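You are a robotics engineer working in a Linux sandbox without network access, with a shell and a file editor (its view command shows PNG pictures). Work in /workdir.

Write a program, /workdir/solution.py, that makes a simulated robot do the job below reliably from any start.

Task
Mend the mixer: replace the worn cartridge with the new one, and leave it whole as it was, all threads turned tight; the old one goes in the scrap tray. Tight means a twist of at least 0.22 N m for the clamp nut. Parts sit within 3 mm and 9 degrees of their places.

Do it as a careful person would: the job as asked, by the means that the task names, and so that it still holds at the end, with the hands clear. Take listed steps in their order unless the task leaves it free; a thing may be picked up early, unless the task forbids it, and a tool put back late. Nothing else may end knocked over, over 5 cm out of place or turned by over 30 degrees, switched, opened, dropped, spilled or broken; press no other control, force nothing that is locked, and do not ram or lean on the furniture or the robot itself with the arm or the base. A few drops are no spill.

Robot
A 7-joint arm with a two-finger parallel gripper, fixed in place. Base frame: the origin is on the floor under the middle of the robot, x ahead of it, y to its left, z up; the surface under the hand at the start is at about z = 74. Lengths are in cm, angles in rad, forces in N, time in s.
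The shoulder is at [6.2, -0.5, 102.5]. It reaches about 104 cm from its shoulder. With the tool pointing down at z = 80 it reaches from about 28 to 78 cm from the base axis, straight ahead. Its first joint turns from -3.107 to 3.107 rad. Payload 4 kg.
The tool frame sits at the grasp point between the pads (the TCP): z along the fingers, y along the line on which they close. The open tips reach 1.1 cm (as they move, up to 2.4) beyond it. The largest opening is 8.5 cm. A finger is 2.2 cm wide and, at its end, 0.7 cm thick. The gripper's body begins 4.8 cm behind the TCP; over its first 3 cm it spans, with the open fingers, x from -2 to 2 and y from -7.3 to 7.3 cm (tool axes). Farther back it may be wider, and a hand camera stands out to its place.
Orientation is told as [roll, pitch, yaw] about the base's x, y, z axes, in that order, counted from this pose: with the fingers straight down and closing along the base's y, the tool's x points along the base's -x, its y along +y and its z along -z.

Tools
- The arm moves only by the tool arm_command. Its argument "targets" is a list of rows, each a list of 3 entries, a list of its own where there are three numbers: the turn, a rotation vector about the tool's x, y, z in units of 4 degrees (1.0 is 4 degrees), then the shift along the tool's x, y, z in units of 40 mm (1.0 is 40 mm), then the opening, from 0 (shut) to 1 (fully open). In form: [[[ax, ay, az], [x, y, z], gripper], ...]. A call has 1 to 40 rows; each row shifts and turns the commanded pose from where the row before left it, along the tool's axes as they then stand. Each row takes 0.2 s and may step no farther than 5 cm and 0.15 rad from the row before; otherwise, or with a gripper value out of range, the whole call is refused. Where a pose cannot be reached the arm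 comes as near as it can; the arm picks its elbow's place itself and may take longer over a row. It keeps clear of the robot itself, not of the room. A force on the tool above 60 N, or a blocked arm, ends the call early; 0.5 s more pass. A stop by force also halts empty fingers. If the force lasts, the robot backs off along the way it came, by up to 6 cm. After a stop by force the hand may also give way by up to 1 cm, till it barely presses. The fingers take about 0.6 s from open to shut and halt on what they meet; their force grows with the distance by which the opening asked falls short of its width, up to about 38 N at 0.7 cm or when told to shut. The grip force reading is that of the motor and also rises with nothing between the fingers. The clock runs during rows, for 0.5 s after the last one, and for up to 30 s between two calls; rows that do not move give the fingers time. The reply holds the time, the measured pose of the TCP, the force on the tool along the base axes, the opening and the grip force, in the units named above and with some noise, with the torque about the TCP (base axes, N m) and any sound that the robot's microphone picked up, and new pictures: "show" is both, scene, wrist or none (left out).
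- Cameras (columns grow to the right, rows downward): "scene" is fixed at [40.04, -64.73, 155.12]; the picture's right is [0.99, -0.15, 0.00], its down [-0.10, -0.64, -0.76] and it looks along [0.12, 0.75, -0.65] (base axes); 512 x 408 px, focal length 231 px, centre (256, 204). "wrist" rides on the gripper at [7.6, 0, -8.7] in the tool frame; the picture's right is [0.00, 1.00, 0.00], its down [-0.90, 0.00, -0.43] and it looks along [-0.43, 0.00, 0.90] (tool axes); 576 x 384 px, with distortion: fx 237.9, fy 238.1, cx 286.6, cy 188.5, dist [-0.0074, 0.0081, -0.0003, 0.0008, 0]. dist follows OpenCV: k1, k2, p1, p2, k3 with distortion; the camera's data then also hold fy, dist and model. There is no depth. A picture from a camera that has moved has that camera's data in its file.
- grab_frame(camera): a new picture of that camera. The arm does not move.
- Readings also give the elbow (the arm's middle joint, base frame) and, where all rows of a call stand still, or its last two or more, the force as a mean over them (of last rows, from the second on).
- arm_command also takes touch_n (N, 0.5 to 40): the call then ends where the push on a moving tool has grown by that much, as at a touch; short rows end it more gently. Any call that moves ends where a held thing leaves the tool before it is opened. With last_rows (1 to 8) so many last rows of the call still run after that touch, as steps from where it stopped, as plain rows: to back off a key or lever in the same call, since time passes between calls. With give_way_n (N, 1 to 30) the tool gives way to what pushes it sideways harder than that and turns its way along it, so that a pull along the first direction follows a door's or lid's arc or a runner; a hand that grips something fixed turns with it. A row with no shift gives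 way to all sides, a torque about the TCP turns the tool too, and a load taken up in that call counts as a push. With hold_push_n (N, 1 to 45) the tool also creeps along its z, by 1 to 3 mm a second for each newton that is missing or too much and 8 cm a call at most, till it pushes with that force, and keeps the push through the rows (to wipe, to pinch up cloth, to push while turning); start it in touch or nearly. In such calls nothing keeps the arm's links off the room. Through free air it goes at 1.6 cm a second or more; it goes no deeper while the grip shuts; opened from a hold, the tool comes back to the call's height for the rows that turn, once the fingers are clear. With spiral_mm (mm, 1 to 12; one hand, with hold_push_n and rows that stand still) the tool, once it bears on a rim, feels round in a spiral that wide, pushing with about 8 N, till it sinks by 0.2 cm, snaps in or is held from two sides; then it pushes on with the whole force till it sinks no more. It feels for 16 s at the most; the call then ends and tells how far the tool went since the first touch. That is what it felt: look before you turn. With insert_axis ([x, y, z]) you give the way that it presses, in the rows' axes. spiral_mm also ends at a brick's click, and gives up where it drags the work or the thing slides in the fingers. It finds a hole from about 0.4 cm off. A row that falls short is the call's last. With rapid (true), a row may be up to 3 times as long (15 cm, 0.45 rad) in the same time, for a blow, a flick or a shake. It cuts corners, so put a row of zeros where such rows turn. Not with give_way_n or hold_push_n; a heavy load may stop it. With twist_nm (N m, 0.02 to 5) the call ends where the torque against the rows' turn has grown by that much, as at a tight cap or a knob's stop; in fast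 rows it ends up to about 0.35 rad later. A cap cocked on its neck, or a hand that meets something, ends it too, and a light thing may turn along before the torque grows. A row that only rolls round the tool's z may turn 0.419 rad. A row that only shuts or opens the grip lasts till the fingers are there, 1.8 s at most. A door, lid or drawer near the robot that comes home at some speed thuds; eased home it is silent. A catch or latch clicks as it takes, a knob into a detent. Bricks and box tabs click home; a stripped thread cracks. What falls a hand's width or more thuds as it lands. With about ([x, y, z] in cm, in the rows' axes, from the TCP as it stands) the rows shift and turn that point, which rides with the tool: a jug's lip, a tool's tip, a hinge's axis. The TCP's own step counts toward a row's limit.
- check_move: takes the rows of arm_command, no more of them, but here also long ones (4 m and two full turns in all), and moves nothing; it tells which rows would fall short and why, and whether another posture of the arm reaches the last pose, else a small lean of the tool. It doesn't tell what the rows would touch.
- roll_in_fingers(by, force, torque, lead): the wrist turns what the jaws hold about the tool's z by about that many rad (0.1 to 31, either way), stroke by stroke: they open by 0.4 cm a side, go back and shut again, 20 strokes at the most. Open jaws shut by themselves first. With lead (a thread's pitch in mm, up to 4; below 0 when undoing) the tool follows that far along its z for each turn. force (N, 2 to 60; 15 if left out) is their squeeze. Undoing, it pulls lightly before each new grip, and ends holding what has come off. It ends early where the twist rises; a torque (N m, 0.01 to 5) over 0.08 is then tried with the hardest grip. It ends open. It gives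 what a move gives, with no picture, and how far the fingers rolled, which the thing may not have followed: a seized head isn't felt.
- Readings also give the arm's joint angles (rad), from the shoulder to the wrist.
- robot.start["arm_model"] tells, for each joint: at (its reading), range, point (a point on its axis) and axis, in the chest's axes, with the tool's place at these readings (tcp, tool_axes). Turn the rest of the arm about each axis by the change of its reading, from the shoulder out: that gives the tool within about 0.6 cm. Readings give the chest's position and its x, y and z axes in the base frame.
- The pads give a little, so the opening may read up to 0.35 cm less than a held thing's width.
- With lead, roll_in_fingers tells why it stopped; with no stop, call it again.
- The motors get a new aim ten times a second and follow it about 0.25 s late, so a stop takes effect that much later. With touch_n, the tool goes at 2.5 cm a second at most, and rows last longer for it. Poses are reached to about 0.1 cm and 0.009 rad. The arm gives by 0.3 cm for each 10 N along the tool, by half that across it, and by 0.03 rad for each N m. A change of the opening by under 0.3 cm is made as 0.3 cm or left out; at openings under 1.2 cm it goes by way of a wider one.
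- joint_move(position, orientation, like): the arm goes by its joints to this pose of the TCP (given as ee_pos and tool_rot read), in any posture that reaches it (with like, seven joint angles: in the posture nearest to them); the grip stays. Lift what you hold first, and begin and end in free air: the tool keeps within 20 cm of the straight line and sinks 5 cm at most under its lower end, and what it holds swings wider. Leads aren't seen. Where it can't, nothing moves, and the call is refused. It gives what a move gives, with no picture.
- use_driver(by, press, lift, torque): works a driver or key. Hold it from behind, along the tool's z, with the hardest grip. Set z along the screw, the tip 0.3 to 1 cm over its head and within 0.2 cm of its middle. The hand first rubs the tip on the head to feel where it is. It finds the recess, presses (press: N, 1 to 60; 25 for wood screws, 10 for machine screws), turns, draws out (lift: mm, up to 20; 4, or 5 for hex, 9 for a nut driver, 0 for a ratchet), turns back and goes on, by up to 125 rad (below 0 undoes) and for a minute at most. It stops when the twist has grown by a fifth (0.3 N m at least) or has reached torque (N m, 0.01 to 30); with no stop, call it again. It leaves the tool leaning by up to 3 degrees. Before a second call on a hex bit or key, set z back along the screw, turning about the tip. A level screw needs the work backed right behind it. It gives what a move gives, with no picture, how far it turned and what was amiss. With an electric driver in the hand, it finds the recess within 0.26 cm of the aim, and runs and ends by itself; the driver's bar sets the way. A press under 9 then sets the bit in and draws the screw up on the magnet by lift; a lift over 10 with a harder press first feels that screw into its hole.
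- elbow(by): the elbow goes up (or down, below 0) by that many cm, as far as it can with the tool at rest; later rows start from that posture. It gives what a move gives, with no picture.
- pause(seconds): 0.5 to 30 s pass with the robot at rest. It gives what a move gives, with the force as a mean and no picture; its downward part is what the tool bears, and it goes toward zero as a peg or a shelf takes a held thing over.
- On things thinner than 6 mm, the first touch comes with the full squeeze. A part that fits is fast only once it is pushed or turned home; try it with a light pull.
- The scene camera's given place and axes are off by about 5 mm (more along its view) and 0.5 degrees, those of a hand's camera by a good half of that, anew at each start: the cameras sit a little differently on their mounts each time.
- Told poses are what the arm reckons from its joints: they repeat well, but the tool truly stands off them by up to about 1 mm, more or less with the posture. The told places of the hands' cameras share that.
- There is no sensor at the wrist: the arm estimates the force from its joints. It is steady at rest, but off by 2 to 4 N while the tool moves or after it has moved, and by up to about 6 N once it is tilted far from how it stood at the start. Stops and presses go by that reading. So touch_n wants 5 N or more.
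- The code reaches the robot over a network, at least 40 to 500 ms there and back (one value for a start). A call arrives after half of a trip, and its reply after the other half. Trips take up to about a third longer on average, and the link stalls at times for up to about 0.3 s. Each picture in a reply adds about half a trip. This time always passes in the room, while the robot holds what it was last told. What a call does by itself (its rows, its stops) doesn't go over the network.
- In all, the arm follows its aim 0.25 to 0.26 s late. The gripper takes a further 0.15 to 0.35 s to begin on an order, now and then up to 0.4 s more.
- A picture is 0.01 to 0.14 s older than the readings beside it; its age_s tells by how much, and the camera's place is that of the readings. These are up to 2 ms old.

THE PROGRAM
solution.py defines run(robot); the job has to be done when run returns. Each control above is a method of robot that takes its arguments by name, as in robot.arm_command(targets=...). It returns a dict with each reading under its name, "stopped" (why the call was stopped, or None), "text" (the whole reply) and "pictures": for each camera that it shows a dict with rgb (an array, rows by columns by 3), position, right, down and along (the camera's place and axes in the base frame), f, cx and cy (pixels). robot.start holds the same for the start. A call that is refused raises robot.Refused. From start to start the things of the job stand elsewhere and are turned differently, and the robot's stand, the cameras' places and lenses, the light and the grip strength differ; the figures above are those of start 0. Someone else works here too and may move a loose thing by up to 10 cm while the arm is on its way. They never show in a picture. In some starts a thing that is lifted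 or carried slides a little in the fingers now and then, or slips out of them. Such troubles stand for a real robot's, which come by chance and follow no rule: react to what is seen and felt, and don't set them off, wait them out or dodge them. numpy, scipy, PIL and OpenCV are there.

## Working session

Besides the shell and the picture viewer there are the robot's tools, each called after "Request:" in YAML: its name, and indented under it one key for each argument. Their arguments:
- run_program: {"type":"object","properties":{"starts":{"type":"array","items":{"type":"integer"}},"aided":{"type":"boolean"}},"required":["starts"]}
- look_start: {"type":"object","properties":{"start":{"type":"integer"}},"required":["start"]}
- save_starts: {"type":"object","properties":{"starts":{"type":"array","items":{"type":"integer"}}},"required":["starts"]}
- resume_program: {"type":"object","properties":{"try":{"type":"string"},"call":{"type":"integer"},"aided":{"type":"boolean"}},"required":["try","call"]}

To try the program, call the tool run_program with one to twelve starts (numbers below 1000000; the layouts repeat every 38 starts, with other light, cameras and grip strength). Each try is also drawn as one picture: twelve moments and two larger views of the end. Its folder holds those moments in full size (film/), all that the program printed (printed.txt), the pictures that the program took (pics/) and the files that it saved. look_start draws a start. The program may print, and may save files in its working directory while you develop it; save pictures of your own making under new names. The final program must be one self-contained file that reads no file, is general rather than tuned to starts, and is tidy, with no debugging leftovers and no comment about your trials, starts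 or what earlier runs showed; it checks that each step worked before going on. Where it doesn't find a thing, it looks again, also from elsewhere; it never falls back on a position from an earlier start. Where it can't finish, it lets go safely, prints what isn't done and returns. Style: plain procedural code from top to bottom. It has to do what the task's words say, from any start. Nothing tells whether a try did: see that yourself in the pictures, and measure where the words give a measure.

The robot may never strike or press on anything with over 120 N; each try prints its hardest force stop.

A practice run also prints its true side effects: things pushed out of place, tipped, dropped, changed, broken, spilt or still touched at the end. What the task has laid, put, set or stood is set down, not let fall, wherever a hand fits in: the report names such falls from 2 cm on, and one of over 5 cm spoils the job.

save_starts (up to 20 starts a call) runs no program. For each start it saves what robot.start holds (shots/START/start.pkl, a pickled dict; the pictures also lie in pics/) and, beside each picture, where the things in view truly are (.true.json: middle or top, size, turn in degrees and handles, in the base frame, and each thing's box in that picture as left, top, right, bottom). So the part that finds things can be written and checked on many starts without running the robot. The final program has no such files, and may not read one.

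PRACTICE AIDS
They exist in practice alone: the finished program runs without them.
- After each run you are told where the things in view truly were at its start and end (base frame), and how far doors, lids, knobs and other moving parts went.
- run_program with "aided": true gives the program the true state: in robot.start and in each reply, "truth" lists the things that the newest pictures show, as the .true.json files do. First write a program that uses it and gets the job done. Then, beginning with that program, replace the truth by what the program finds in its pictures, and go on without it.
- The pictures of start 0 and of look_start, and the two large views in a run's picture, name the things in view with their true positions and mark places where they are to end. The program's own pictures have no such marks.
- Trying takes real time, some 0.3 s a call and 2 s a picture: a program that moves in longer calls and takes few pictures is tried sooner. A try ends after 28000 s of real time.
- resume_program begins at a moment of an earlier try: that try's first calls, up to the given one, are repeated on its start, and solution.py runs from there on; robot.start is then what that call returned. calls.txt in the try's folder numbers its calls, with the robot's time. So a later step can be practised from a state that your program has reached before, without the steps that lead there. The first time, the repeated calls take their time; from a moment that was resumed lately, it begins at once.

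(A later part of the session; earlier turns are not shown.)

```bash
cd /workdir; python3 -c "
import pickle,json,cv2,numpy as np
for i in range(38):
    s=pickle.load(open(f'shots/{i}/start.pkl','rb'))
    t={x['name']:x for f in ('scene','wrist') for x in json.load(open(f'shots/{i}/pics/000_{f}.true.json'))['things']}
    d=t['trim dome']; tr=t['scrap tray'];c=t['new cartridge']
    g=lambda x: np.array((x.get('centre') or x['top'])[:2])
    a=np.radians(d['yaw']+90); R=np.array([[np.cos(a),np.sin(a)],[-np.sin(a),np.cos(a)]])
    lf=t.get('mixer leaflet')
    print(i,s['joint angles'],'| mixer',g(d),d['yaw']+90,'cart',np.round(R@(g(c)-g(d)),1),'tray',np.round(R@(g(tr)-g(d)),1),'leaf',(np.round(R@(g(lf)-g(d)),1),lf['yaw']-d['yaw']) if lf else '')
"; python3 -c "
import cv2,numpy as np
ims=[np.vstack([cv2.imread(f'/workdir/shots/{i}/pics/000_scene.png'),cv2.resize(cv2.imread(f'/workdir/shots/{i}/pics/000_wrist.png'),(512,341))]) for i in (20,25,35,14)]
cv2.imwrite('/workdir/pics/t.png',np.hstack(ims))"
```

```text
0 [0.44, 0.141, 0.869, 1.578, -0.106, 1.471, -2.707] | mixer [67.5 14. ] 0.0 cart [  3.3 -18.4] tray [ -9.5 -21.5] leaf 
1 [0.552, 0.035, -0.01, 1.374, -0.002, 1.733, 2.581] | mixer [67.5  9. ] 0.0 cart [ -7.  -12.7] tray [ -2. -30.] leaf 
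2 [0.093, 0.246, 0.677, 1.503, -0.154, 1.447, -2.553] | mixer [67.5  9. ] 0.0 cart [ -5.2 -20. ] tray [ -2. -30.] leaf 
3 [1.873, -0.48, 1.21, 1.457, 0.464, 1.836, 2.566] | mixer [62.5  9. ] 0.0 cart [-10.8  -6.5] tray [ -2. -30.] leaf 
4 [-0.298, 0.222, -0.73, 1.524, 0.148, 1.454, 2.705] | mixer [62.5  4. ] 0.0 cart [ -8.2 -24.7] tray [  6.9 -16.3] leaf 
5 [1.0, 0.061, 0.056, 1.37, -0.003, 1.712, 2.197] | mixer [62.5 19. ] 0.0 cart [  1.8 -16.4] tray [ -9.9 -18.8] leaf 
6 [-0.105, 0.307, -0.801, 1.182, 0.222, 1.737, 2.508] | mixer [62.5  4. ] 0.0 cart [ -0.8 -16.8] tray [ -2. -30.] leaf 
7 [0.017, 0.012, 0.302, 1.386, -0.003, 1.744, -2.857] | mixer [72.5  4. ] 0.0 cart [-13.5  -8.3] tray [ -2. -30.] leaf 
8 [1.012, 0.066, 0.0, 1.428, 0.0, 1.648, 2.128] | mixer [72.5 19. ] 0.0 cart [  3.  -16.5] tray [-11.2 -10.5] leaf 
9 [1.936, -0.38, 1.283, 1.457, 0.374, 1.782, 2.548] | mixer [62.5  4. ] 0.0 cart [  5.4 -14.4] tray [ -2. -30.] leaf 
10 [-0.222, 0.243, 0.564, 1.388, -0.129, 1.546, -2.363] | mixer [72.5  4. ] 0.0 cart [0.9 9.8] tray [-10.9 -19.8] leaf 
11 [-0.11, 0.307, -0.761, 1.47, 0.211, 1.449, 2.491] | mixer [62.5 14. ] 0.0 cart [-16.5 -12.8] tray [  6.9 -11.2] leaf 
12 [2.049, -0.38, 1.297, 1.559, 0.368, 1.682, 2.412] | mixer [72.5 -1. ] 0.0 cart [ -9.2 -11.3] tray [ -2. -30.] leaf 
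13 [1.937, -0.515, 1.196, 1.545, 0.49, 1.775, 2.459] | mixer [62.5 -1. ] 0.0 cart [-9.1 -6.4] tray [  2.4 -19.3] leaf 
14 [-0.614, 0.269, 0.433, 1.398, -0.112, 1.497, -2.1] | mixer [62.5  4. ] 0.0 cart [  3.4 -11.9] tray [ -2. -30.] leaf 
15 [-0.6, 0.379, -1.084, 1.44, 0.335, 1.52, 2.672] | mixer [67.5  4. ] 0.0 cart [  3.3 -22.7] tray [-11.7 -15.1] leaf 
16 [1.948, -0.431, 1.25, 1.497, 0.417, 1.772, 2.501] | mixer [67.5 19. ] 0.0 cart [-14.   -5.7] tray [ -2. -30.] leaf 
17 [-0.689, 0.4, -1.152, 1.412, 0.363, 1.56, 2.707] | mixer [67.5  4. ] 0.0 cart [  1.1 -20.2] tray [ -2. -30.] leaf 
18 [2.161, -0.304, 1.363, 1.4, 0.305, 1.794, 2.405] | mixer [62.5  4. ] 0.0 cart [  2.  -12.5] tray [ -2. -30.] leaf 
19 [2.311, -0.648, 1.435, 1.491, 0.649, 1.716, 2.339] | mixer [67.5  4. ] 0.0 cart [ -0.4 -12.2] tray [ -2. -30.] leaf 
20 [-1.278, 0.096, 0.005, 1.414, 0.0, 1.63, -1.861] | mixer [ 19.  -57.5] 270.0 cart [ -8.8 -10. ] tray [  5.5 -15. ] leaf 
21 [0.705, 0.042, -0.003, 1.391, 0.0, 1.71, 2.431] | mixer [62.5  4. ] 0.0 cart [14.5 -8.5] tray [ -1.6 -18.9] leaf 
22 [0.469, 0.243, -0.188, 1.196, 0.045, 1.707, 2.492] | mixer [72.5 19. ] 0.0 cart [-11.1  -6.6] tray [ -2. -30.] leaf 
23 [0.143, 0.267, -0.494, 1.143, 0.127, 1.759, 2.546] | mixer [72.5  9. ] 0.0 cart [ -0.8 -10. ] tray [-10.6 -22.3] leaf 
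24 [0.281, 0.23, 0.658, 1.48, -0.141, 1.478, -2.765] | mixer [67.5 -1. ] 0.0 cart [ -6.1 -16.2] tray [ -2. -30.] leaf 
25 [-1.419, 0.159, 0.346, 1.281, -0.054, 1.71, -1.389] | mixer [ 40.  -55.5] -45.0 cart [ 0.8 12.1] tray [ -8.5 -14.4] leaf 
26 [-0.098, 0.009, 0.134, 1.452, -0.002, 1.681, -2.909] | mixer [72.5  9. ] 0.0 cart [-9.4 -4.2] tray [  0.9 -24.8] leaf 
27 [-0.613, 0.213, 0.159, 1.168, -0.035, 1.763, -2.381] | mixer [62.5 14. ] 0.0 cart [ -1.7 -13.4] tray [ -2. -30.] leaf 
28 [-0.094, 0.005, 0.115, 1.511, -0.002, 1.625, -2.932] | mixer [67.5  4. ] 0.0 cart [-10.2  -9.6] tray [ -2. -30.] leaf 
29 [-0.417, 0.044, 0.426, 1.363, -0.019, 1.738, -2.302] | mixer [67.5 -1. ] 0.0 cart [-16.4  -8.3] tray [-11.4 -19.1] leaf 
30 [2.011, -0.396, 1.276, 1.452, 0.387, 1.792, 2.471] | mixer [62.5  4. ] 0.0 cart [-21.1 -17.4] tray [  5.2 -20.1] leaf 
31 [1.873, -0.499, 1.197, 1.47, 0.48, 1.836, 2.555] | mixer [62.5 14. ] 0.0 cart [-14.3  -7.3] tray [ -2. -30.] leaf 
32 [-0.349, 0.162, 0.264, 1.286, -0.044, 1.698, -2.536] | mixer [62.5 -1. ] 0.0 cart [ -0.7 -18.6] tray [ -2. -30.] leaf 
33 [-0.056, 0.18, 0.513, 1.412, -0.087, 1.574, -2.578] | mixer [67.5  4. ] 0.0 cart [8.8 4.4] tray [  4.2 -18. ] leaf 
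34 [-0.721, 0.504, -1.417, 1.484, 0.497, 1.573, 2.466] | mixer [72.5  9. ] 0.0 cart [ -1.3 -18.6] tray [ -2. -30.] leaf 
35 [-0.702, 0.065, 0.375, 1.388, -0.023, 1.693, -2.066] | mixer [72.5 -1. ] 0.0 cart [ 5.9 -8.8] tray [ -7.8 -22.5] leaf 
36 [0.756, 0.25, -0.014, 1.169, 0.003, 1.721, 2.372] | mixer [62.5  9. ] 0.0 cart [-13.4 -10.7] tray [ -9.4 -24.2] leaf 
37 [1.946, -0.421, 1.274, 1.602, 0.4, 1.66, 2.48] | mixer [67.5  4. ] 0.0 cart [  4.7 -14.1] tray [ -2. -30.] leaf 
```

View /workdir/pics/t.png

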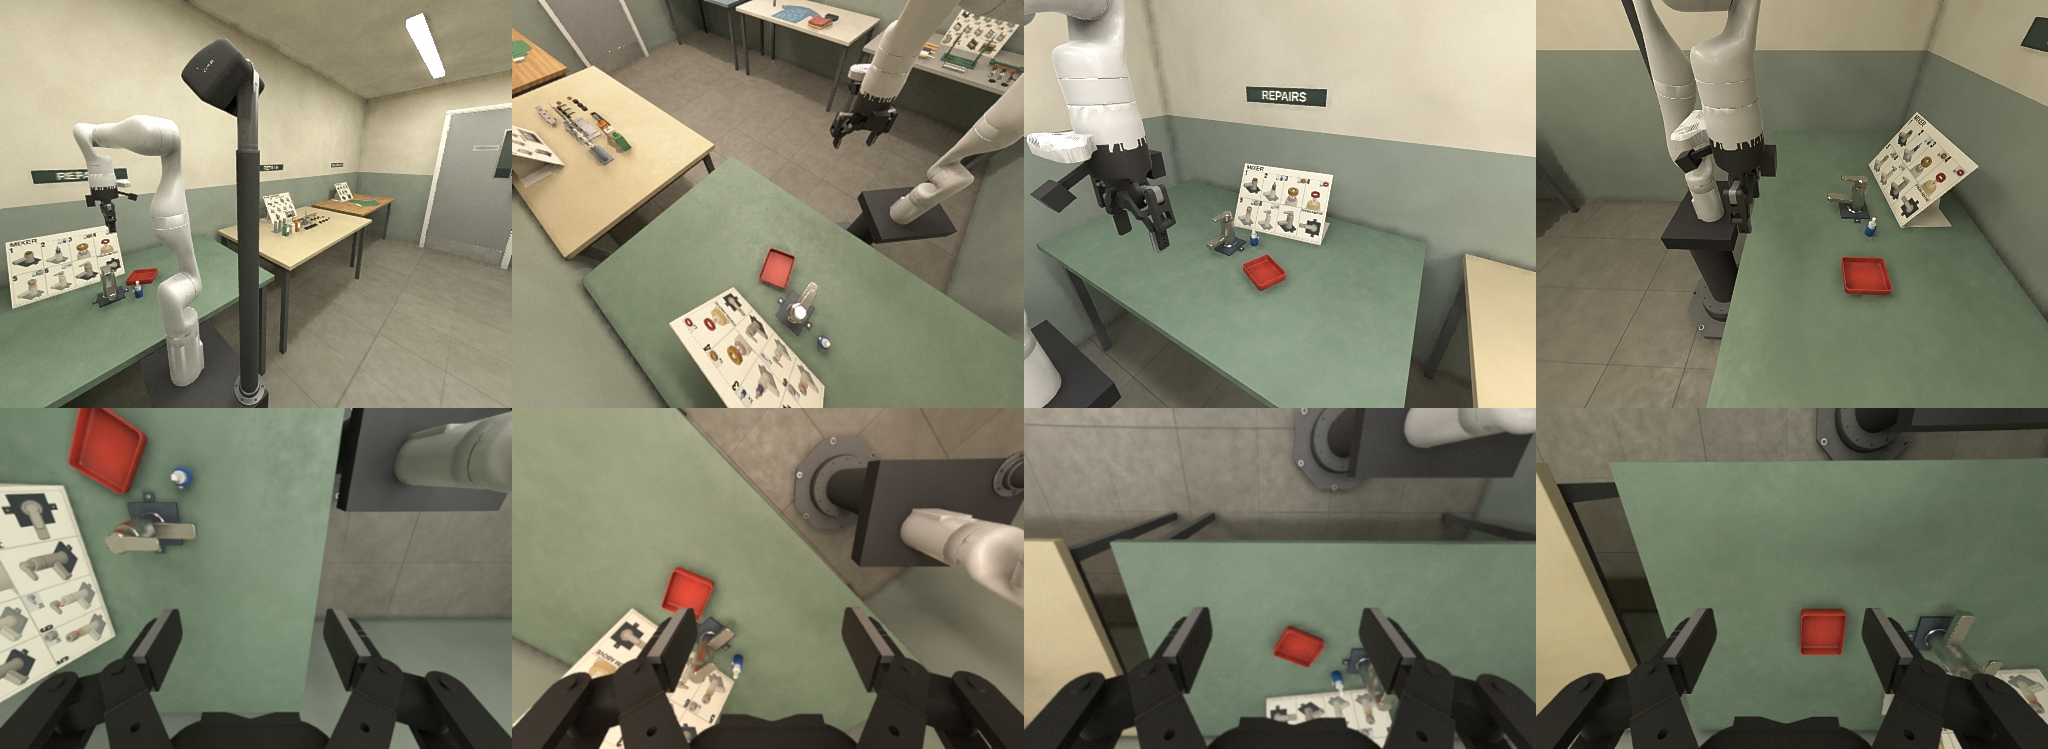

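```bash
cd /workdir; cat > dev/a1.py <<'EOF'
import numpy as np, cv2, pickle
from scipy.spatial.transform import Rotation as Rot
R0=np.diag([-1.,1.,-1.]); Z=np.array([0,0,1.]); T=74.0
class S: pass
class Lost(Exception): pass
def wrap(a): return (a+np.pi)%(2*np.pi)-np.pi
def ori(e): return Rot.from_euler('xyz',e).as_matrix()@R0
def unwrap(yaw,p):
    mid=np.arctan2(p[1],p[0]-6)+np.pi
    return mid+wrap(yaw-mid)
def sync():
    S.p=np.array(S.r['ee_pos']); e=np.array(S.r['tool_rot']); e[2]=unwrap(e[2],S.p); S.e=e
def note(r,tag=''):
    S.r=r
    extra=[l for l in r['text'].split('\n') if not l.startswith(('joints allow','stopped','mean f')) and l.split(':')[0] not in ('time_s','ee_pos','tool_rot','wrist_force','wrist_torque','width','grasp_force','joint angles','elbow','chest position','chest axes')]
    print(tag,'t',r['time_s'],'p',r['ee_pos'],r['tool_rot'],'F',r['wrist_force'],'T',r['wrist_torque'],'w',r['width'],r['grasp_force'],'j',np.round(r['joint angles'],1)[[0,2,6]],(r['stopped'] or '')[:90],extra or '')
    return r
def move(p=None,yaw=None,g=None,pitch=0,roll=0,step=3.0,tag='move',**kw):
    if g is not None: S.g=g
    p=S.p if p is None else np.array(p,float)
    e=np.array([roll,pitch,unwrap(S.e[2] if yaw is None else yaw,p)])
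    n=int(max(1,np.ceil(np.linalg.norm(p-S.p)/step),np.ceil(np.linalg.norm(e-S.e)/0.14)))
    rows=[]
    for i in range(n):
        A,B=ori(S.e+(e-S.e)*i/n),ori(S.e+(e-S.e)*(i+1)/n)
        rows.append([list(np.degrees(Rot.from_matrix(A.T@B).as_rotvec())/4),list(A.T@(p-S.p)/n/4),S.g])
    S.p,S.e=p,e
    while rows:
        r=note(S.robot.arm_command(targets=rows[:40],**kw),tag); rows=rows[40:]
        if r['stopped']:
            sync()
            if 'force' not in r['stopped']: raise Lost(r['stopped'])
            break
    if np.linalg.norm(np.array(r['ee_pos'])-S.p)>0.2 and abs(r['wrist_force'][2])<5: sync()
    return r
def fine(p,yaw=None,**kw):
    move(p,yaw,**kw)
    for i in range(3):
        if np.linalg.norm((np.array(S.r['ee_pos'])-p)[:2])<0.05: break
        S.p=np.array(S.r['ee_pos']); move(p,yaw,tag=' fix')
def grip(w):
    S.g=w/8.5
    return note(S.robot.arm_command(targets=[[[0,0,0],[0,0,0],S.g]]*2),'grip')
def snap(name):
    r=S.robot.grab_frame(camera='wrist')
    d=dict(r['pictures']['wrist']); d['truth']=r.get('truth')
    for k in ('ee_pos','tool_rot','width','time_s'): d[k]=S.r[k]
    S.n+=1
    d['png']=cv2.imencode('.png',d.pop('rgb')[...,::-1])[1]
    pickle.dump(d,open(f'{S.n:03d}_{name}.pkl','wb'))
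    for t in r['truth']: S.true[t['name']+('' if 'centre' in t else ' top')]=t
    return {t['name']:t for t in r['truth'] if 'centre' in t}
def show(name,tag):
    t=snap(tag+'_'+name.replace(' ','')).get(name)
    if t:
        Rt=ori(S.r['tool_rot']); print('   TRUE',tag,name,t['centre'],'yaw',t['yaw'],'tilt',t['tilt'],'in hand',np.round(Rt.T@(np.array(t['centre'])-S.r['ee_pos']),2))
    else: print('   TRUE',tag,name,'not seen')
    return t
def u(a): return np.array([np.cos(a),np.sin(a),0])
def at(p,z): return np.array([p[0],p[1],T+z])
def axis_of(t):
    a=np.radians(t['yaw']+90); c=np.array(t['centre'])
    if 'cartridge' in t['name']: c=c-0.15*u(a)
    if 'lever' in t['name']: c=c+2.7*u(a)
    return c,a
# name: width, grip height over its foot, foot when mounted
PART={'mixer lever':(4.0,2.8,12.85),'trim dome':(5.5,2.6,9.5),'limit ring':(3.4,2.55,11.3),'clamp nut':(4.75,2.5,9.6),'worn cartridge':(1.0,7.85,7.0),'new cartridge':(1.0,7.85,7.0)}
def carry_off(name,spot,floor=0):
    w,h,foot=PART[name]
    show(name,'gripped')
    move(at(S.M,(16 if 'cart' not in name else 12.5)+h),step=0.6,tag='lift'); sync()
    show(name,'lifted')
    move(at(spot,S.p[2]-T),S.psi)
    show(name,'carried')
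    move(at(spot,floor+h+2))
    show(name,'low')
    move(at(spot,floor+h-0.6),step=0.3,touch_n=6,tag='touch')
    grip(w+2.4)
    show(name,'released')
    move(at(spot,20)); sync()
def pick(name):
    w,h,foot=PART[name]
    c,a=axis_of(S.true[name]); yaw=S.psi
    for k in range(3):
        move(at(c+7.6*u(S.psi),20),S.psi,g=1)
        t=show(name,'nadir')
        c,a=axis_of(t or S.true[name])
        if 'cart' in name: yaw=S.psi+wrap(4*(a-S.psi))/4
        if 'lever' in name: yaw=a+np.pi
        move(at(c,20),yaw,g=(w+2.4)/8.5)
        fine(at(c,h+5))
        t=show(name,'pre')
        if t and np.linalg.norm((axis_of(t)[0]-c)[:2])<0.3: break
        print('MOVED',name); move(at(c,20))
    if t['tilt']>5: raise Lost('tipped')
    move(at(c,h),step=0.5,touch_n=8)
    grip(0)
    show(name,'picked')
    if abs(S.r['width']-w)>0.4: raise Lost('missed')
    top=(16 if 'cart' not in name else 12.5)+h
    move(at(c,top))
    show(name,'raised')
    turn=S.psi if 'cart' not in name else yaw+S.th-a
    move(at(S.M,top),turn)
    t=show(name,'over')
    off=axis_of(t)[0]-S.r['ee_pos']; off[2]=0
    fine(at(S.M-off,top-0.5))
    return S.M-off
def press(force,depth):
    return note(S.robot.arm_command(targets=[[[0,0,0],[0,0,0],S.g]]*depth,hold_push_n=force),'press')
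def job(robot):
    st=robot.start
    for t in st['truth']: S.true[t['name']+('' if 'centre' in t else ' top')]=t
    S.M,S.th=axis_of(S.true['trim dome']); S.psi=S.th+np.pi; M,th,psi=S.M,S.th,S.psi
    p=at(M-4*u(th),36); az=np.arctan2(p[1],p[0]-6)
    note(robot.joint_move(position=list(p),orientation=[0,0,wrap(psi)],like=[az,0.5,0,1.2,0,1.4,0]),'joint'); sync()
    snap('survey')
    for dy,z,back,pitch in [(0,22,5,0),(1.7,22,5,0),(0,22,-3,-0.3),(-1.7,22,5,0),(0,24,9,0.3)]:
        move(at(M+back*u(psi+dy),z),psi+dy,pitch=pitch); snap('calib')
    obst=[(axis_of(S.true['new cartridge'])[0],8),(np.array(S.true['scrap tray top']['top']),14),(M,12),(M-9*u(th),9)]
    spots={}
    for name in ('mixer lever','trim dome','limit ring','clamp nut'):
        best=None
        for a in np.arange(-22,6,1.):
            for b in np.arange(-25,26,1.):
                q=M+a*u(th)+b*u(th+np.pi/2)
                qs=[q,q-6*u(th)] if 'lever' in name else [q]
                if not 42<np.hypot(*q[:2])<75 or any(np.hypot(*(x-o)[:2])<r for o,r in obst for x in qs): continue
                if best is None or np.hypot(a,b)<best[0]: best=(np.hypot(a,b),q,qs)
        spots[name]=best[1]; obst+=[(x,8.5) for x in best[2]]
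    for name in ('mixer lever','trim dome','limit ring','clamp nut','worn cartridge'):
        w,h,foot=PART[name]
        move(at(M+7.6*u(th+np.pi),22),psi,g=1); show(name,'top')
        move(at(M,21),psi,g=min(1,(w+2.4)/8.5))
        fine(at(M,foot+h+3)); show(name,'above')
        move(at(M,foot+h),step=0.5,touch_n=8)
        if 'nut' in name:
            for k in range(4):
                r=note(robot.roll_in_fingers(by=-30,force=30,lead=-2),'roll'); sync(); show(name,'roll')
                if r['width']<5.2: break
            S.g=0
            move(S.p+4*Z,step=0.6)
        else:
            grip(0)
            for k in range(12):
                if name not in ('trim dome','worn cartridge'): break
                r=move(S.p+0.2*Z,tag='pull')
                if k>1 and r['wrist_force'][2]>-4: break
        if 'cart' in name:
            carry_off(name,np.array(S.true['scrap tray top']['top']),0.4)
            print('   TRUE tray',S.true['scrap tray top'])
        else: carry_off(name,spots[name])
    move(at(M+7.6*u(th+np.pi),20),psi,g=1); snap('empty')
    for name in ('new cartridge','clamp nut','limit ring','trim dome','mixer lever'):
        w,h,foot=PART[name]
        q=pick(name)
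        move(at(q,foot+h-1),step=0.25,touch_n=6,tag='touch')
        show(name,'touch')
        if 'cart' in name:
            press(35,15)
        if 'dome' in name:
            press(20,8)
        show(name,'pressed')
        if 'nut' in name:
            for k in range(5):
                r=note(robot.roll_in_fingers(by=30,force=30,lead=2,torque=0.35),'roll'); sync(); show(name,'roll')
                if r['stopped']: break
            S.g=7/8.5
        else: grip(w+2.4)
        sync(); move(S.p+5*Z); sync()
        show(name,'let')
        if 'dome' in name:
            move(at(M,18),psi,g=2.8/8.5)
            move(at(M,14),step=0.25,touch_n=6,tag='touch'); press(40,8); sync(); move(S.p+3*Z); sync(); show(name,'pushed')
        move(at(M,22),psi)
    move(at(M+7.6*u(th+np.pi),22),psi,g=1); show('mixer lever','end')
def run(robot):
    S.robot=robot; S.r=robot.start; S.g=1; S.n=0; S.true={}; sync()
    try: job(robot)
    except Lost as e:
        print('LOST',e)
        robot.pause(seconds=2); snap('lost')
        move(at(S.p,30),g=1); snap('lost2'); print(S.true)
EOF
cp dev/a1.py solution.py
```

```text
(no output)
```

Request:
run_program:
  starts: [0,20]
  aided: true

```text
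start 0: the program ran to its end; ended at 501 s after 230 calls; force stops 0; side effects: none; picture: runs/013_start0/film.png
truly, at the start (base frame, cm): new cartridge middle [70.8, -4.4, 77.9], turned -120.0 degrees; mixer lever middle [64.7, 14.0, 88.6], turned -90.0 degrees; trim dome middle [67.5, 14.0, 85.2], turned -90.0 degrees; scrap tray top [58.0, -7.5, 74.4], turned 24.0 degrees; scrap tray middle [58.0, -7.5, 75.5], turned 24.0 degrees
truly, at the end (base frame, cm): new cartridge middle [67.7, 14.0, 84.9], turned -90.0 degrees; limit ring middle [67.5, 14.0, 85.8], turned -90.0 degrees; mixer lever middle [65.0, 26.0, 75.8], turned -90.0 degrees; trim dome middle [67.5, 14.0, 85.2], turned -90.0 degrees; worn cartridge middle [58.2, -7.4, 78.3], turned -90.0 degrees; scrap tray top [58.0, -7.5, 74.4], turned 24.0 degrees; mixer leaflet middle [87.9, 9.0, 87.3], turned -89.0 degrees; scrap tray middle [58.0, -7.5, 75.5], turned 24.0 degrees
0.07] w 7.96 0.1 j [ 0.2  0.  -0.2]  
move t 487.8 p [67.47, 14.03, 89.93] [-0.002, -0.007, 3.14] F [1.4, 3.0, 0.8] T [-0.4, 0.11, 0.14] w 7.96 0.1 j [ 0.2  0.  -0.2]  
   TRUE let trim dome [67.5, 14.0, 85.3] yaw -90.0 tilt 0 in hand [0.06 0.04 4.63]
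move t 489.5 p [67.53, 13.98, 92.06] [0.005, -0.002, 3.14] F [2.7, 2.7, 1.0] T [-0.32, 0.31, -0.01] w 2.77 0.1 j [ 0.2  0.  -0.2]  
touch t 492.8 p [67.53, 14.01, 89.29] [0.005, -0.002, 3.14] F [-0.5, 2.6, 2.8] T [-0.49, 0.07, 0.17] w 2.77 0.1 j [ 0.2  0.  -0.2] stopped in row 13: the force on the tool changed by as much as was asked; the commanded po 
press t 495.6 p [67.47, 13.99, 89.19] [0.0, 0.01, -3.142] F [-11.2, -1.6, 39.4] T [-0.46, 0.7, 0.1] w 2.69 10.6 j [ 0.2  0.  -0.2]  ['heard: snap']
move t 496.4 p [67.52, 14.03, 89.38] [0.004, -0.007, -3.14] F [0.9, 2.1, 2.9] T [-0.37, 0.14, 0.05] w 2.46 0.1 j [ 0.2  0.  -0.2] stopped in row 1: the held thing left the tool; the commanded pose is now the measured one 
LOST stopped in row 1: the held thing left the tool; the commanded pose is now the measured one
move t 501.1 p [67.51, 14.02, 104.01] [0.004, -0.002, -3.142] F [-0.1, 2.3, 0.9] T [-0.6, 0.05, 0.06] w 8.5 0.0 j [ 0.2  0.  -0.2]  
{'new cartridge': {'name': 'new cartridge', 'centre': [67.7, 14.0, 84.9], 'size': [3.5, 3.8, 7.8], 'yaw': -90.0, 'tilt': 0, 'foot_top_z': [81.0, 88.8]}, 'mixer lever': {'name': 'mixer lever', 'centre': [65.0, 26.0, 75.8], 'size': [4.0, 9.4, 3.5], 'yaw': -90.0, 'tilt': 0, 'foot_top_z': [74.0, 77.5]}, 'trim dome': {'name': 'trim dome', 'centre': [67.5, 14.0, 85.2], 'size': [5.5, 5.5, 3.4], 'yaw': -90.0, 'tilt': 0, 'foot_top_z': [83.5, 86.9]}, 'scrap tray top': {'name': 'scrap tray', 'top': [58.0, -7.5, 74.4], 'size': [10.0, 12.0], 'yaw': 24.0}, 'scrap tray': {'name': 'scrap tray', 'centre': [58.0, -7.5, 75.5], 'size': [11.0, 13.0, 3.0], 'yaw': 24.0, 'tilt': 0, 'foot_top_z': [74.0, 77.0]}, 'mixer leaflet': {'name': 'mixer leaflet', 'centre': [87.9, 9.0, 87.3], 'size': [42.0, 19.3, 26.5], 'yaw': -89.0, 'tilt': 0, 'foot_top_z': [74.0, 100.5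]}, 'limit ring': {'name': 'limit ring', 'centre': [67.5, 14.0, 85.8], 'size': [3.4, 3.4, 1.0], 'yaw': -90.0, 'tilt': 0, 'foot_top_z': [85.3, 86.3]}, 'worn cartridge': {'name': 'worn cartridge', 'centre': [58.2, -7.4, 78.3], 'size': [3.5, 3.8, 7.8], 'yaw': -90.0, 'tilt': 0, 'foot_top_z': [74.4, 82.2]}, 'clamp nut': {'name': 'clamp nut', 'centre': [67.5, 14.0, 84.4], 'size': [4.8, 4.8, 1.7], 'yaw': 90.0, 'tilt': 0, 'foot_top_z': [83.6, 85.3]}}

start 20: the program ran to its end; ended at 356 s after 170 calls; force stops 0; side effects: none; picture: runs/013_start20/film.png
truly, at the start (base frame, cm): new cartridge middle [9.0, -48.7, 77.9], turned -100.0 degrees; mixer lever middle [19.0, -54.7, 88.6], turned 180.0 degrees; trim dome middle [19.0, -57.5, 85.2], turned 180.0 degrees; scrap tray top [4.0, -63.0, 74.4], turned 57.0 degrees
truly, at the end (base frame, cm): new cartridge middle [9.2, -51.0, 75.8], turned -107.0 degrees; limit ring middle [13.1, -41.4, 74.5], turned 180.0 degrees; mixer lever middle [31.0, -55.0, 75.8], turned 180.0 degrees; clamp nut middle [34.2, -66.0, 74.9], turned 159.0 degrees; trim dome middle [27.0, -43.5, 75.7], turned 175.0 degrees; worn cartridge middle [21.2, -56.9, 86.6], turned -124.0 degrees; scrap tray top [4.0, -63.0, 74.4], turned 57.0 degrees; scrap tray middle [4.0, -63.0, 75.5], turned 57.0 degrees; mixer leaflet middle [31.3, -85.6, 87.3], turned 179.0 degrees
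ad)']
 fix t 346.3 p [18.61, -55.62, 87.85] [0.0, -0.004, -0.649] F [0.1, -0.3, 0.1] T [0.22, 0.15, 0.08] w 7.2 0.0 j [-1.8 -2.1  3.1]  ['out of reach, approached as far as the arm can: row 2 (row 2: joint 6, 7 at its end (1 is at the shoulder); short by 2.9 cm and 0.017 rad)']
 fix t 347.6 p [19.35, -56.14, 87.55] [-0.002, -0.004, -0.649] F [-0.7, 0.6, 0.9] T [0.1, 0.08, 0.09] w 7.2 0.0 j [-1.8 -2.   3.1]  ['out of reach, approached as far as the arm can: row 1 (row 1: joint 7 at its end (1 is at the shoulder); short by 1.8 cm and 0.0 rad)']
 fix t 348.8 p [19.66, -56.39, 87.31] [-0.002, -0.003, -0.658] F [-0.5, 0.5, 1.4] T [0.02, 0.08, 0.08] w 7.2 0.0 j [-1.8 -2.   3.1]  ['out of reach, approached as far as the arm can: row 1 (row 1: joint 7 at its end (1 is at the shoulder); short by 2.2 cm and 0.0 rad)']
   TRUE pre clamp nut [34.2, -66.0, 74.9] yaw 159.0 tilt 180 in hand [-17.34   1.31  12.46]
LOST tipped
move t 355.0 p [19.6, -56.34, 88.34] [0.0, -0.002, -0.666] F [1.6, -0.7, 0.1] T [0.33, 0.29, 0.01] w 8.49 0.0 j [-1.8 -1.9  3.1]  ['out of reach, approached as far as the arm can: row 1 (row 1: joint 7 at its end (1 is at the shoulder); short by 1.7 cm and 0.0 rad)']
{'new cartridge': {'name': 'new cartridge', 'centre': [9.2, -51.0, 75.8], 'size': [3.5, 3.8, 7.8], 'yaw': -107.0, 'tilt': 90, 'foot_top_z': [73.3, 78.3]}, 'mixer lever': {'name': 'mixer lever', 'centre': [31.0, -55.0, 75.8], 'size': [4.0, 9.4, 3.5], 'yaw': 180.0, 'tilt': 0, 'foot_top_z': [74.0, 77.5]}, 'trim dome': {'name': 'trim dome', 'centre': [27.0, -43.5, 75.7], 'size': [5.5, 5.5, 3.4], 'yaw': 175.0, 'tilt': 0, 'foot_top_z': [74.0, 77.3]}, 'scrap tray top': {'name': 'scrap tray', 'top': [4.0, -63.0, 74.4], 'size': [10.0, 12.0], 'yaw': 57.0}, 'scrap tray': {'name': 'scrap tray', 'centre': [4.0, -63.0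, 75.5], 'size': [11.0, 13.0, 3.0], 'yaw': 57.0, 'tilt': 0, 'foot_top_z': [74.0, 77.0]}, 'mixer leaflet': {'name': 'mixer leaflet', 'centre': [31.3, -85.6, 87.3], 'size': [42.0, 19.3, 26.5], 'yaw': 179.0, 'tilt': 0, 'foot_top_z': [74.0, 100.5]}, 'limit ring': {'name': 'limit ring', 'centre': [13.1, -41.4, 74.5], 'size': [3.4, 3.4, 1.0], 'yaw': 180.0, 'tilt': 0, 'foot_top_z': [74.0, 75.0]}, 'worn cartridge': {'name': 'worn cartridge', 'centre': [21.2, -56.9, 86.6], 'size': [3.5, 3.8, 7.8], 'yaw': -124.0, 'tilt': 75, 'foot_top_z': [83.6, 89.6]}, 'clamp nut': {'name': 'clamp nut', 'centre': [34.2, -66.0, 74.9], 'size': [4.8, 4.8, 1.7], 'yaw': 159.0, 'tilt': 180, 'foot_top_z': [74.0, 75.7]}}
```

```bash
cd /workdir; ls runs
```

```text
003_start9
004_start9
005_start9
006_start9
007_start9
008_start9
009_start9
010_start9
011_start9
012_start9
013_start0
013_start20
```

```bash
cd /workdir; grep -n -E "TRUE|heard|stopped|reach|LOST|MOVED|roll" runs/013_start20/printed.txt | grep -v "force on the tool changed" | cut -c1-230 | head -75
```

```text
4:move t 17.5 p [18.33, -60.24, 96.05] [-0.002, -0.258, 1.75] F [0.0, -0.7, 1.0] T [0.17, 0.12, -0.03] w 8.52 0.0 j [-1.4 -0.  -0. ]  ['out of reach, approached as far as the arm can: row 12 (row 12: joint 6 at its end (1 is at th
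8:   TRUE top mixer lever [19.0, -54.7, 88.6] yaw 180.0 tilt 3 in hand [4.91 0.11 7.43]
14:   TRUE above mixer lever [19.0, -54.7, 88.6] yaw 180.0 tilt 3 in hand [-2.73 -0.04  3.98]
17:   TRUE gripped mixer lever [19.0, -54.7, 88.6] yaw 180.0 tilt 3 in hand [-2.74 -0.03  1.09]
19:   TRUE lifted mixer lever [19.0, -54.7, 91.7] yaw 180.0 tilt 3 in hand [-2.72 -0.03  1.08]
21:   TRUE carried mixer lever [31.0, -54.9, 91.7] yaw 179.0 tilt 3 in hand [-2.72 -0.05  1.07]
23:   TRUE low mixer lever [31.0, -54.9, 77.7] yaw 179.0 tilt 3 in hand [-2.66 -0.02  1.09]
26:   TRUE released mixer lever [31.0, -55.0, 75.8] yaw 180.0 tilt 0 in hand [-2.53  0.02  0.99]
29:   TRUE top trim dome [19.0, -57.5, 85.2] yaw 180.0 tilt 0 in hand [ 7.670e+00 -1.000e-02  1.071e+01]
32:   TRUE above trim dome [19.0, -57.5, 85.2] yaw 180.0 tilt 0 in hand [ 0.   -0.02  3.88]
38:pull t 74.8 p [18.99, -57.39, 86.78] [0.002, 0.002, 1.574] F [2.8, -3.2, 0.5] T [0.42, 0.41, -0.01] w 5.49 36.4 j [-1.4 -0.  -0.2]  ['heard: pop']
39:   TRUE gripped trim dome [19.0, -57.4, 85.9] yaw -180.0 tilt 0 in hand [ 0.01 -0.01  0.88]
41:   TRUE lifted trim dome [19.0, -57.5, 91.8] yaw 180.0 tilt 0 in hand [-0.02 -0.03  0.9 ]
43:   TRUE carried trim dome [27.0, -43.5, 91.8] yaw 175.0 tilt 0 in hand [0.01 0.05 0.96]
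45:   TRUE low trim dome [27.0, -43.5, 77.8] yaw 175.0 tilt 0 in hand [0.   0.04 0.83]
48:   TRUE released trim dome [27.0, -43.5, 75.7] yaw 175.0 tilt 0 in hand [0.01 0.03 0.83]
51:   TRUE top limit ring [19.0, -57.5, 85.8] yaw -180.0 tilt 0 in hand [ 7.59 -0.12 10.19]
54:   TRUE above limit ring [19.0, -57.5, 85.8] yaw -180.0 tilt 0 in hand [ 0.01 -0.05  5.08]
57:   TRUE gripped limit ring [19.0, -57.5, 85.8] yaw -180.0 tilt 0 in hand [ 0.03 -0.04  2.09]
59:   TRUE lifted limit ring [18.9, -57.5, 90.5] yaw -180.0 tilt 0 in hand [0.03 0.05 2.13]
61:   TRUE carried limit ring [13.0, -41.5, 90.5] yaw 180.0 tilt 0 in hand [-0.01 -0.02  2.13]
63:   TRUE low limit ring [13.1, -41.5, 76.4] yaw 180.0 tilt 0 in hand [ 0.04 -0.05  2.08]
66:   TRUE released limit ring [13.1, -41.4, 74.5] yaw 180.0 tilt 0 in hand [-0.04  0.02  2.09]
69:   TRUE top clamp nut [19.0, -57.5, 84.4] yaw -180.0 tilt 0 in hand [ 7.63 -0.07 11.56]
75:   TRUE above clamp nut [19.0, -57.5, 84.4] yaw -180.0 tilt 0 in hand [0.06 0.03 4.71]
77:roll t 198.3 p [19.02, -57.51, 86.63] [-0.002, -0.002, -1.215] F [0.9, -0.4, -0.1] T [0.22, 0.21, 0.04] w 7.11 0.0 j [-1.6 -0.6  3. ]  ['fingers rolled: -12.915', 'strokes: 5']
78:   TRUE roll clamp nut [19.0, -57.5, 84.8] yaw -160.0 tilt 0 in hand [ 0.02 -0.01  1.83]
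79:roll t 236.0 p [18.96, -57.5, 87.31] [0.0, 0.002, -1.211] F [0.7, -1.6, 0.3] T [0.34, 0.16, -0.03] w 4.8 37.0 j [-1.6 -0.6  3. ] it has come off its thread and is still held ['fingers rolled: -6.283', 'strokes: 3']
80:   TRUE roll clamp nut [19.0, -57.5, 85.5] yaw -159.0 tilt 0 in hand [-0.02  0.04  1.81]
82:   TRUE gripped clamp nut [19.0, -57.5, 89.6] yaw -159.0 tilt 0 in hand [ 0.04 -0.01  1.73]
84:   TRUE lifted clamp nut [19.0, -57.5, 90.7] yaw -159.0 tilt 0 in hand [ 0.03 -0.04  1.8 ]
85:move t 244.5 p [22.14, -58.38, 92.42] [0.002, -0.002, -0.751] F [0.0, -0.6, 0.9] T [0.2, 0.1, 0.09] w 4.8 36.7 j [-1.7 -1.8  3.1]  ['out of reach, approached as far as the arm can: row 4 (row 4: joint 7 at its end (1 is at the 
86:   TRUE carried clamp nut [22.2, -58.4, 90.7] yaw -133.0 tilt 0 in hand [-0.05  0.02  1.72]
87:move t 247.4 p [31.46, -60.79, 84.13] [0.002, -0.002, -0.751] F [0.3, 0.6, 0.4] T [0.03, 0.14, 0.03] w 4.8 36.8 j [-1.5 -1.7  3.1]  ['out of reach, approached as far as the arm can: row 5 (row 5: joint 7 at its end (1 is at the
88:   TRUE low clamp nut [31.5, -60.8, 82.4] yaw -133.0 tilt 0 in hand [-0.03  0.02  1.73]
89:touch t 251.1 p [32.83, -61.22, 82.0] [0.002, -0.002, -0.759] F [0.2, 0.2, 0.4] T [0.23, 0.14, 0.02] w 4.8 36.7 j [-1.5 -1.7  3.1]  ['out of reach, approached as far as the arm can: row 10 (row 10: joint 7 at its end (1 is at t
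91:   TRUE released clamp nut [34.2, -66.0, 74.9] yaw 159.0 tilt 180 in hand [-4.26 -2.53  7.11]
92:move t 254.8 p [32.98, -61.27, 82.77] [0.004, -0.002, -0.768] F [1.5, -1.4, 0.2] T [0.48, 0.41, 0.02] w 7.2 0.1 j [-1.5 -1.7  3.1]  ['out of reach, approached as far as the arm can: row 1 (row 1: joint 7 at its end (1 is at the
93:move t 256.6 p [32.89, -61.21, 82.78] [0.002, -0.002, -0.768] F [1.4, -1.8, 0.3] T [0.59, 0.38, 0.09] w 8.49 0.1 j [-1.5 -1.7  3.1]  ['out of reach, approached as far as the arm can: row 1 (row 1: joint 7 at its end (1 is at th
94:   TRUE top worn cartridge not seen
95:move t 259.1 p [32.9, -61.21, 82.79] [0.002, -0.002, -0.768] F [1.5, -1.9, 0.3] T [0.6, 0.38, 0.09] w 3.45 0.0 j [-1.5 -1.7  3.1]  ['out of reach, approached as far as the arm can: row 1 (row 1: joint 7 at its end (1 is at the 
100:   TRUE above worn cartridge [19.0, -57.6, 84.9] yaw -180.0 tilt 0 in hand [-0.05 -0.13  7.06]
115:   TRUE gripped worn cartridge [19.0, -57.6, 86.9] yaw 180.0 tilt 0 in hand [ 0.06 -0.07  4.76]
117:   TRUE lifted worn cartridge [18.9, -57.5, 89.4] yaw 180.0 tilt 0 in hand [-0.07 -0.11  4.55]
118:move t 289.1 p [18.85, -57.41, 93.99] [0.005, 0.009, -0.749] F [0.9, -0.4, 0.0] T [0.12, 0.31, 0.02] w 1.41 36.6 j [-1.7 -2.   3.1]  ['out of reach, approached as far as the arm can: row 1 (row 1: joint 6, 7 at its end (1 is a
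119:   TRUE carried worn cartridge [18.8, -57.5, 89.4] yaw -179.0 tilt 0 in hand [-0.07 -0.12  4.59]
120:move t 291.0 p [18.16, -57.55, 93.46] [0.005, 0.007, -0.756] F [0.0, -1.1, 1.0] T [0.39, 0.1, 0.07] w 1.41 36.9 j [-1.8 -2.   3.1]  ['out of reach, approached as far as the arm can: row 1 (row 1: joint 6, 7 at its end (1 is at
121:   TRUE low worn cartridge [18.1, -57.6, 88.9] yaw -179.0 tilt 0 in hand [-0.02 -0.1   4.56]
124:   TRUE released worn cartridge [17.8, -57.8, 88.6] yaw -180.0 tilt 0 in hand [-0.1  -0.11  4.61]
125:move t 299.0 p [17.78, -57.66, 93.2] [0.005, -0.002, -0.758] F [0.4, -1.9, 1.6] T [0.47, 0.19, -0.02] w 3.36 0.0 j [-1.8 -2.   3.1]  ['out of reach, approached as far as the arm can: row 1 (row 1: joint 6, 7 at its end (1 is a
126:   TRUE tray {'name': 'scrap tray', 'top': [4.0, -63.0, 74.4], 'size': [10.0, 12.0], 'yaw': 57.0}
127:move t 300.7 p [17.84, -57.42, 93.11] [-0.004, -0.002, -0.745] F [-0.3, -1.6, 1.1] T [0.47, 0.03, 0.02] w 8.52 0.1 j [-1.8 -2.   3.1]  ['out of reach, approached as far as the arm can: row 1 (row 1: joint 6, 7 at its end (1 is
128:move t 302.6 p [17.82, -57.27, 93.13] [-0.003, -0.002, -0.736] F [0.2, -1.8, 0.5] T [0.46, 0.08, 0.05] w 8.52 0.1 j [-1.8 -2.   3.1]  ['out of reach, approached as far as the arm can: row 1 (row 1: joint 6, 7 at its end (1 is 
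129:   TRUE nadir new cartridge [9.0, -48.7, 77.9] yaw -100.0 tilt 0 in hand [12.32  0.48 15.2 ]
130:move t 305.0 p [17.83, -57.15, 93.15] [-0.003, -0.002, -0.735] F [1.1, -1.3, 0.1] T [0.49, 0.23, 0.02] w 3.45 0.1 j [-1.8 -2.   3.1]  ['out of reach, approached as far as the arm can: row 1 (row 1: joint 6, 7 at its end (1 is 
133:   TRUE pre new cartridge [9.0, -48.7, 77.9] yaw -100.0 tilt 0 in hand [-0.11  0.08  8.9 ]
136:   TRUE picked new cartridge [9.0, -48.7, 77.9] yaw -100.0 tilt 0 in hand [-0.08  0.05  3.93]
138:   TRUE raised new cartridge [9.0, -48.6, 90.4] yaw -108.0 tilt 0 in hand [-0.07  0.07  3.98]
139:move t 319.1 p [10.8, -50.23, 94.33] [-0.005, 0.002, -0.595] F [-0.2, 0.3, 0.2] T [0.09, 0.16, -0.02] w 1.32 36.6 j [-2.  -2.   3.1]  ['out of reach, approached as far as the arm can: row 2 (row 2: joint 6, 7 at its end (1 is 
140:   TRUE over new cartridge [10.9, -50.2, 90.4] yaw -100.0 tilt 0 in hand [-0.07  0.1   3.93]
141:move t 321.0 p [12.11, -51.29, 94.21] [-0.003, -0.002, -0.612] F [-1.3, 0.2, 0.4] T [0.07, -0.11, 0.02] w 1.32 36.9 j [-2.  -2.   3.1]  ['out of reach, approached as far as the arm can: row 1 (row 1: joint 6, 7 at its end (1 i
142: fix t 322.2 p [13.01, -51.96, 94.2] [-0.005, -0.004, -0.612] F [0.7, -0.1, -0.6] T [0.09, 0.26, 0.07] w 1.32 36.3 j [-2.  -2.   3.1]  ['out of reach, approached as far as the arm can: row 1 (row 1: joint 6, 7 at its end (1 is
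143: fix t 323.3 p [13.64, -52.33, 94.1] [-0.003, -0.002, -0.622] F [0.1, -0.2, 0.5] T [0.15, 0.23, 0.05] w 1.32 36.9 j [-1.9 -2.   3.1]  ['out of reach, approached as far as the arm can: row 1 (row 1: joint 6, 7 at its end (1 is 
144: fix t 324.5 p [14.29, -52.85, 94.09] [-0.005, -0.003, -0.623] F [0.2, -0.4, 0.4] T [0.09, 0.07, -0.03] w 1.32 36.4 j [-1.9 -2.   3.1]  ['out of reach, approached as far as the arm can: row 1 (row 1: joint 6, 7 at its end (1 i
145:touch t 327.7 p [15.68, -53.95, 92.35] [-0.003, -0.002, -0.63] F [-1.2, -0.8, 0.7] T [0.22, -0.03, 0.12] w 1.32 37.2 j [-1.9 -2.   3.1]  ['out of reach, approached as far as the arm can: row 11 (row 11: joint 6, 7 at its end (
146:   TRUE touch new cartridge [15.8, -54.0, 88.4] yaw -103.0 tilt 0 in hand [-0.12  0.04  3.95]
148:   TRUE pressed new cartridge [15.7, -54.0, 81.6] yaw -103.0 tilt 0 in hand [-0.07  0.08  3.96]
151:   TRUE let new cartridge [9.2, -51.0, 75.8] yaw -107.0 tilt 90 in hand [ 6.91 -1.4  13.54]
152:move t 338.8 p [15.73, -54.01, 89.32] [-0.002, 0.005, -0.625] F [0.9, -1.5, 1.8] T [0.5, 0.25, 0.1] w 3.36 0.1 j [-1.9 -2.   3.1]  ['out of reach, approached as far as the arm can: row 1 (row 1: joint 6, 7 at its end (1 is at 
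153:move t 340.6 p [15.79, -53.88, 89.37] [-0.003, 0.007, -0.625] F [0.2, -0.7, 0.1] T [0.18, 0.09, 0.07] w 8.49 0.1 j [-1.9 -2.   3.1]  ['out of reach, approached as far as the arm can: row 1 (row 1: joint 6, 7 at its end (1 is a
154:   TRUE nadir clamp nut [34.2, -66.0, 74.9] yaw 159.0 tilt 180 in hand [-22.12   0.99  14.31]
155:move t 343.0 p [15.79, -53.89, 89.37] [-0.004, 0.005, -0.625] F [0.2, -0.6, 0.1] T [0.18, 0.07, 0.08] w 7.2 0.0 j [-1.9 -2.   3.1]  ['out of reach, approached as far as the arm can: row 1 (row 1: joint 6, 7 at its end (1 is at
156:move t 344.3 p [16.46, -54.27, 88.9] [-0.005, 0.007, -0.632] F [1.0, -0.9, 0.6] T [0.3, 0.22, 0.09] w 7.2 0.0 j [-1.9 -1.9  3.1]  ['out of reach, approached as far as the arm can: row 1 (row 1: joint 7 at its end (1 is at the 
157: fix t 346.3 p [18.61, -55.62, 87.85] [0.0, -0.004, -0.649] F [0.1, -0.3, 0.1] T [0.22, 0.15, 0.08] w 7.2 0.0 j [-1.8 -2.1  3.1]  ['out of reach, approached as far as the arm can: row 2 (row 2: joint 6, 7 at its end (1 is at t
158: fix t 347.6 p [19.35, -56.14, 87.55] [-0.002, -0.004, -0.649] F [-0.7, 0.6, 0.9] T [0.1, 0.08, 0.09] w 7.2 0.0 j [-1.8 -2.   3.1]  ['out of reach, approached as far as the arm can: row 1 (row 1: joint 7 at its end (1 is at th
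```

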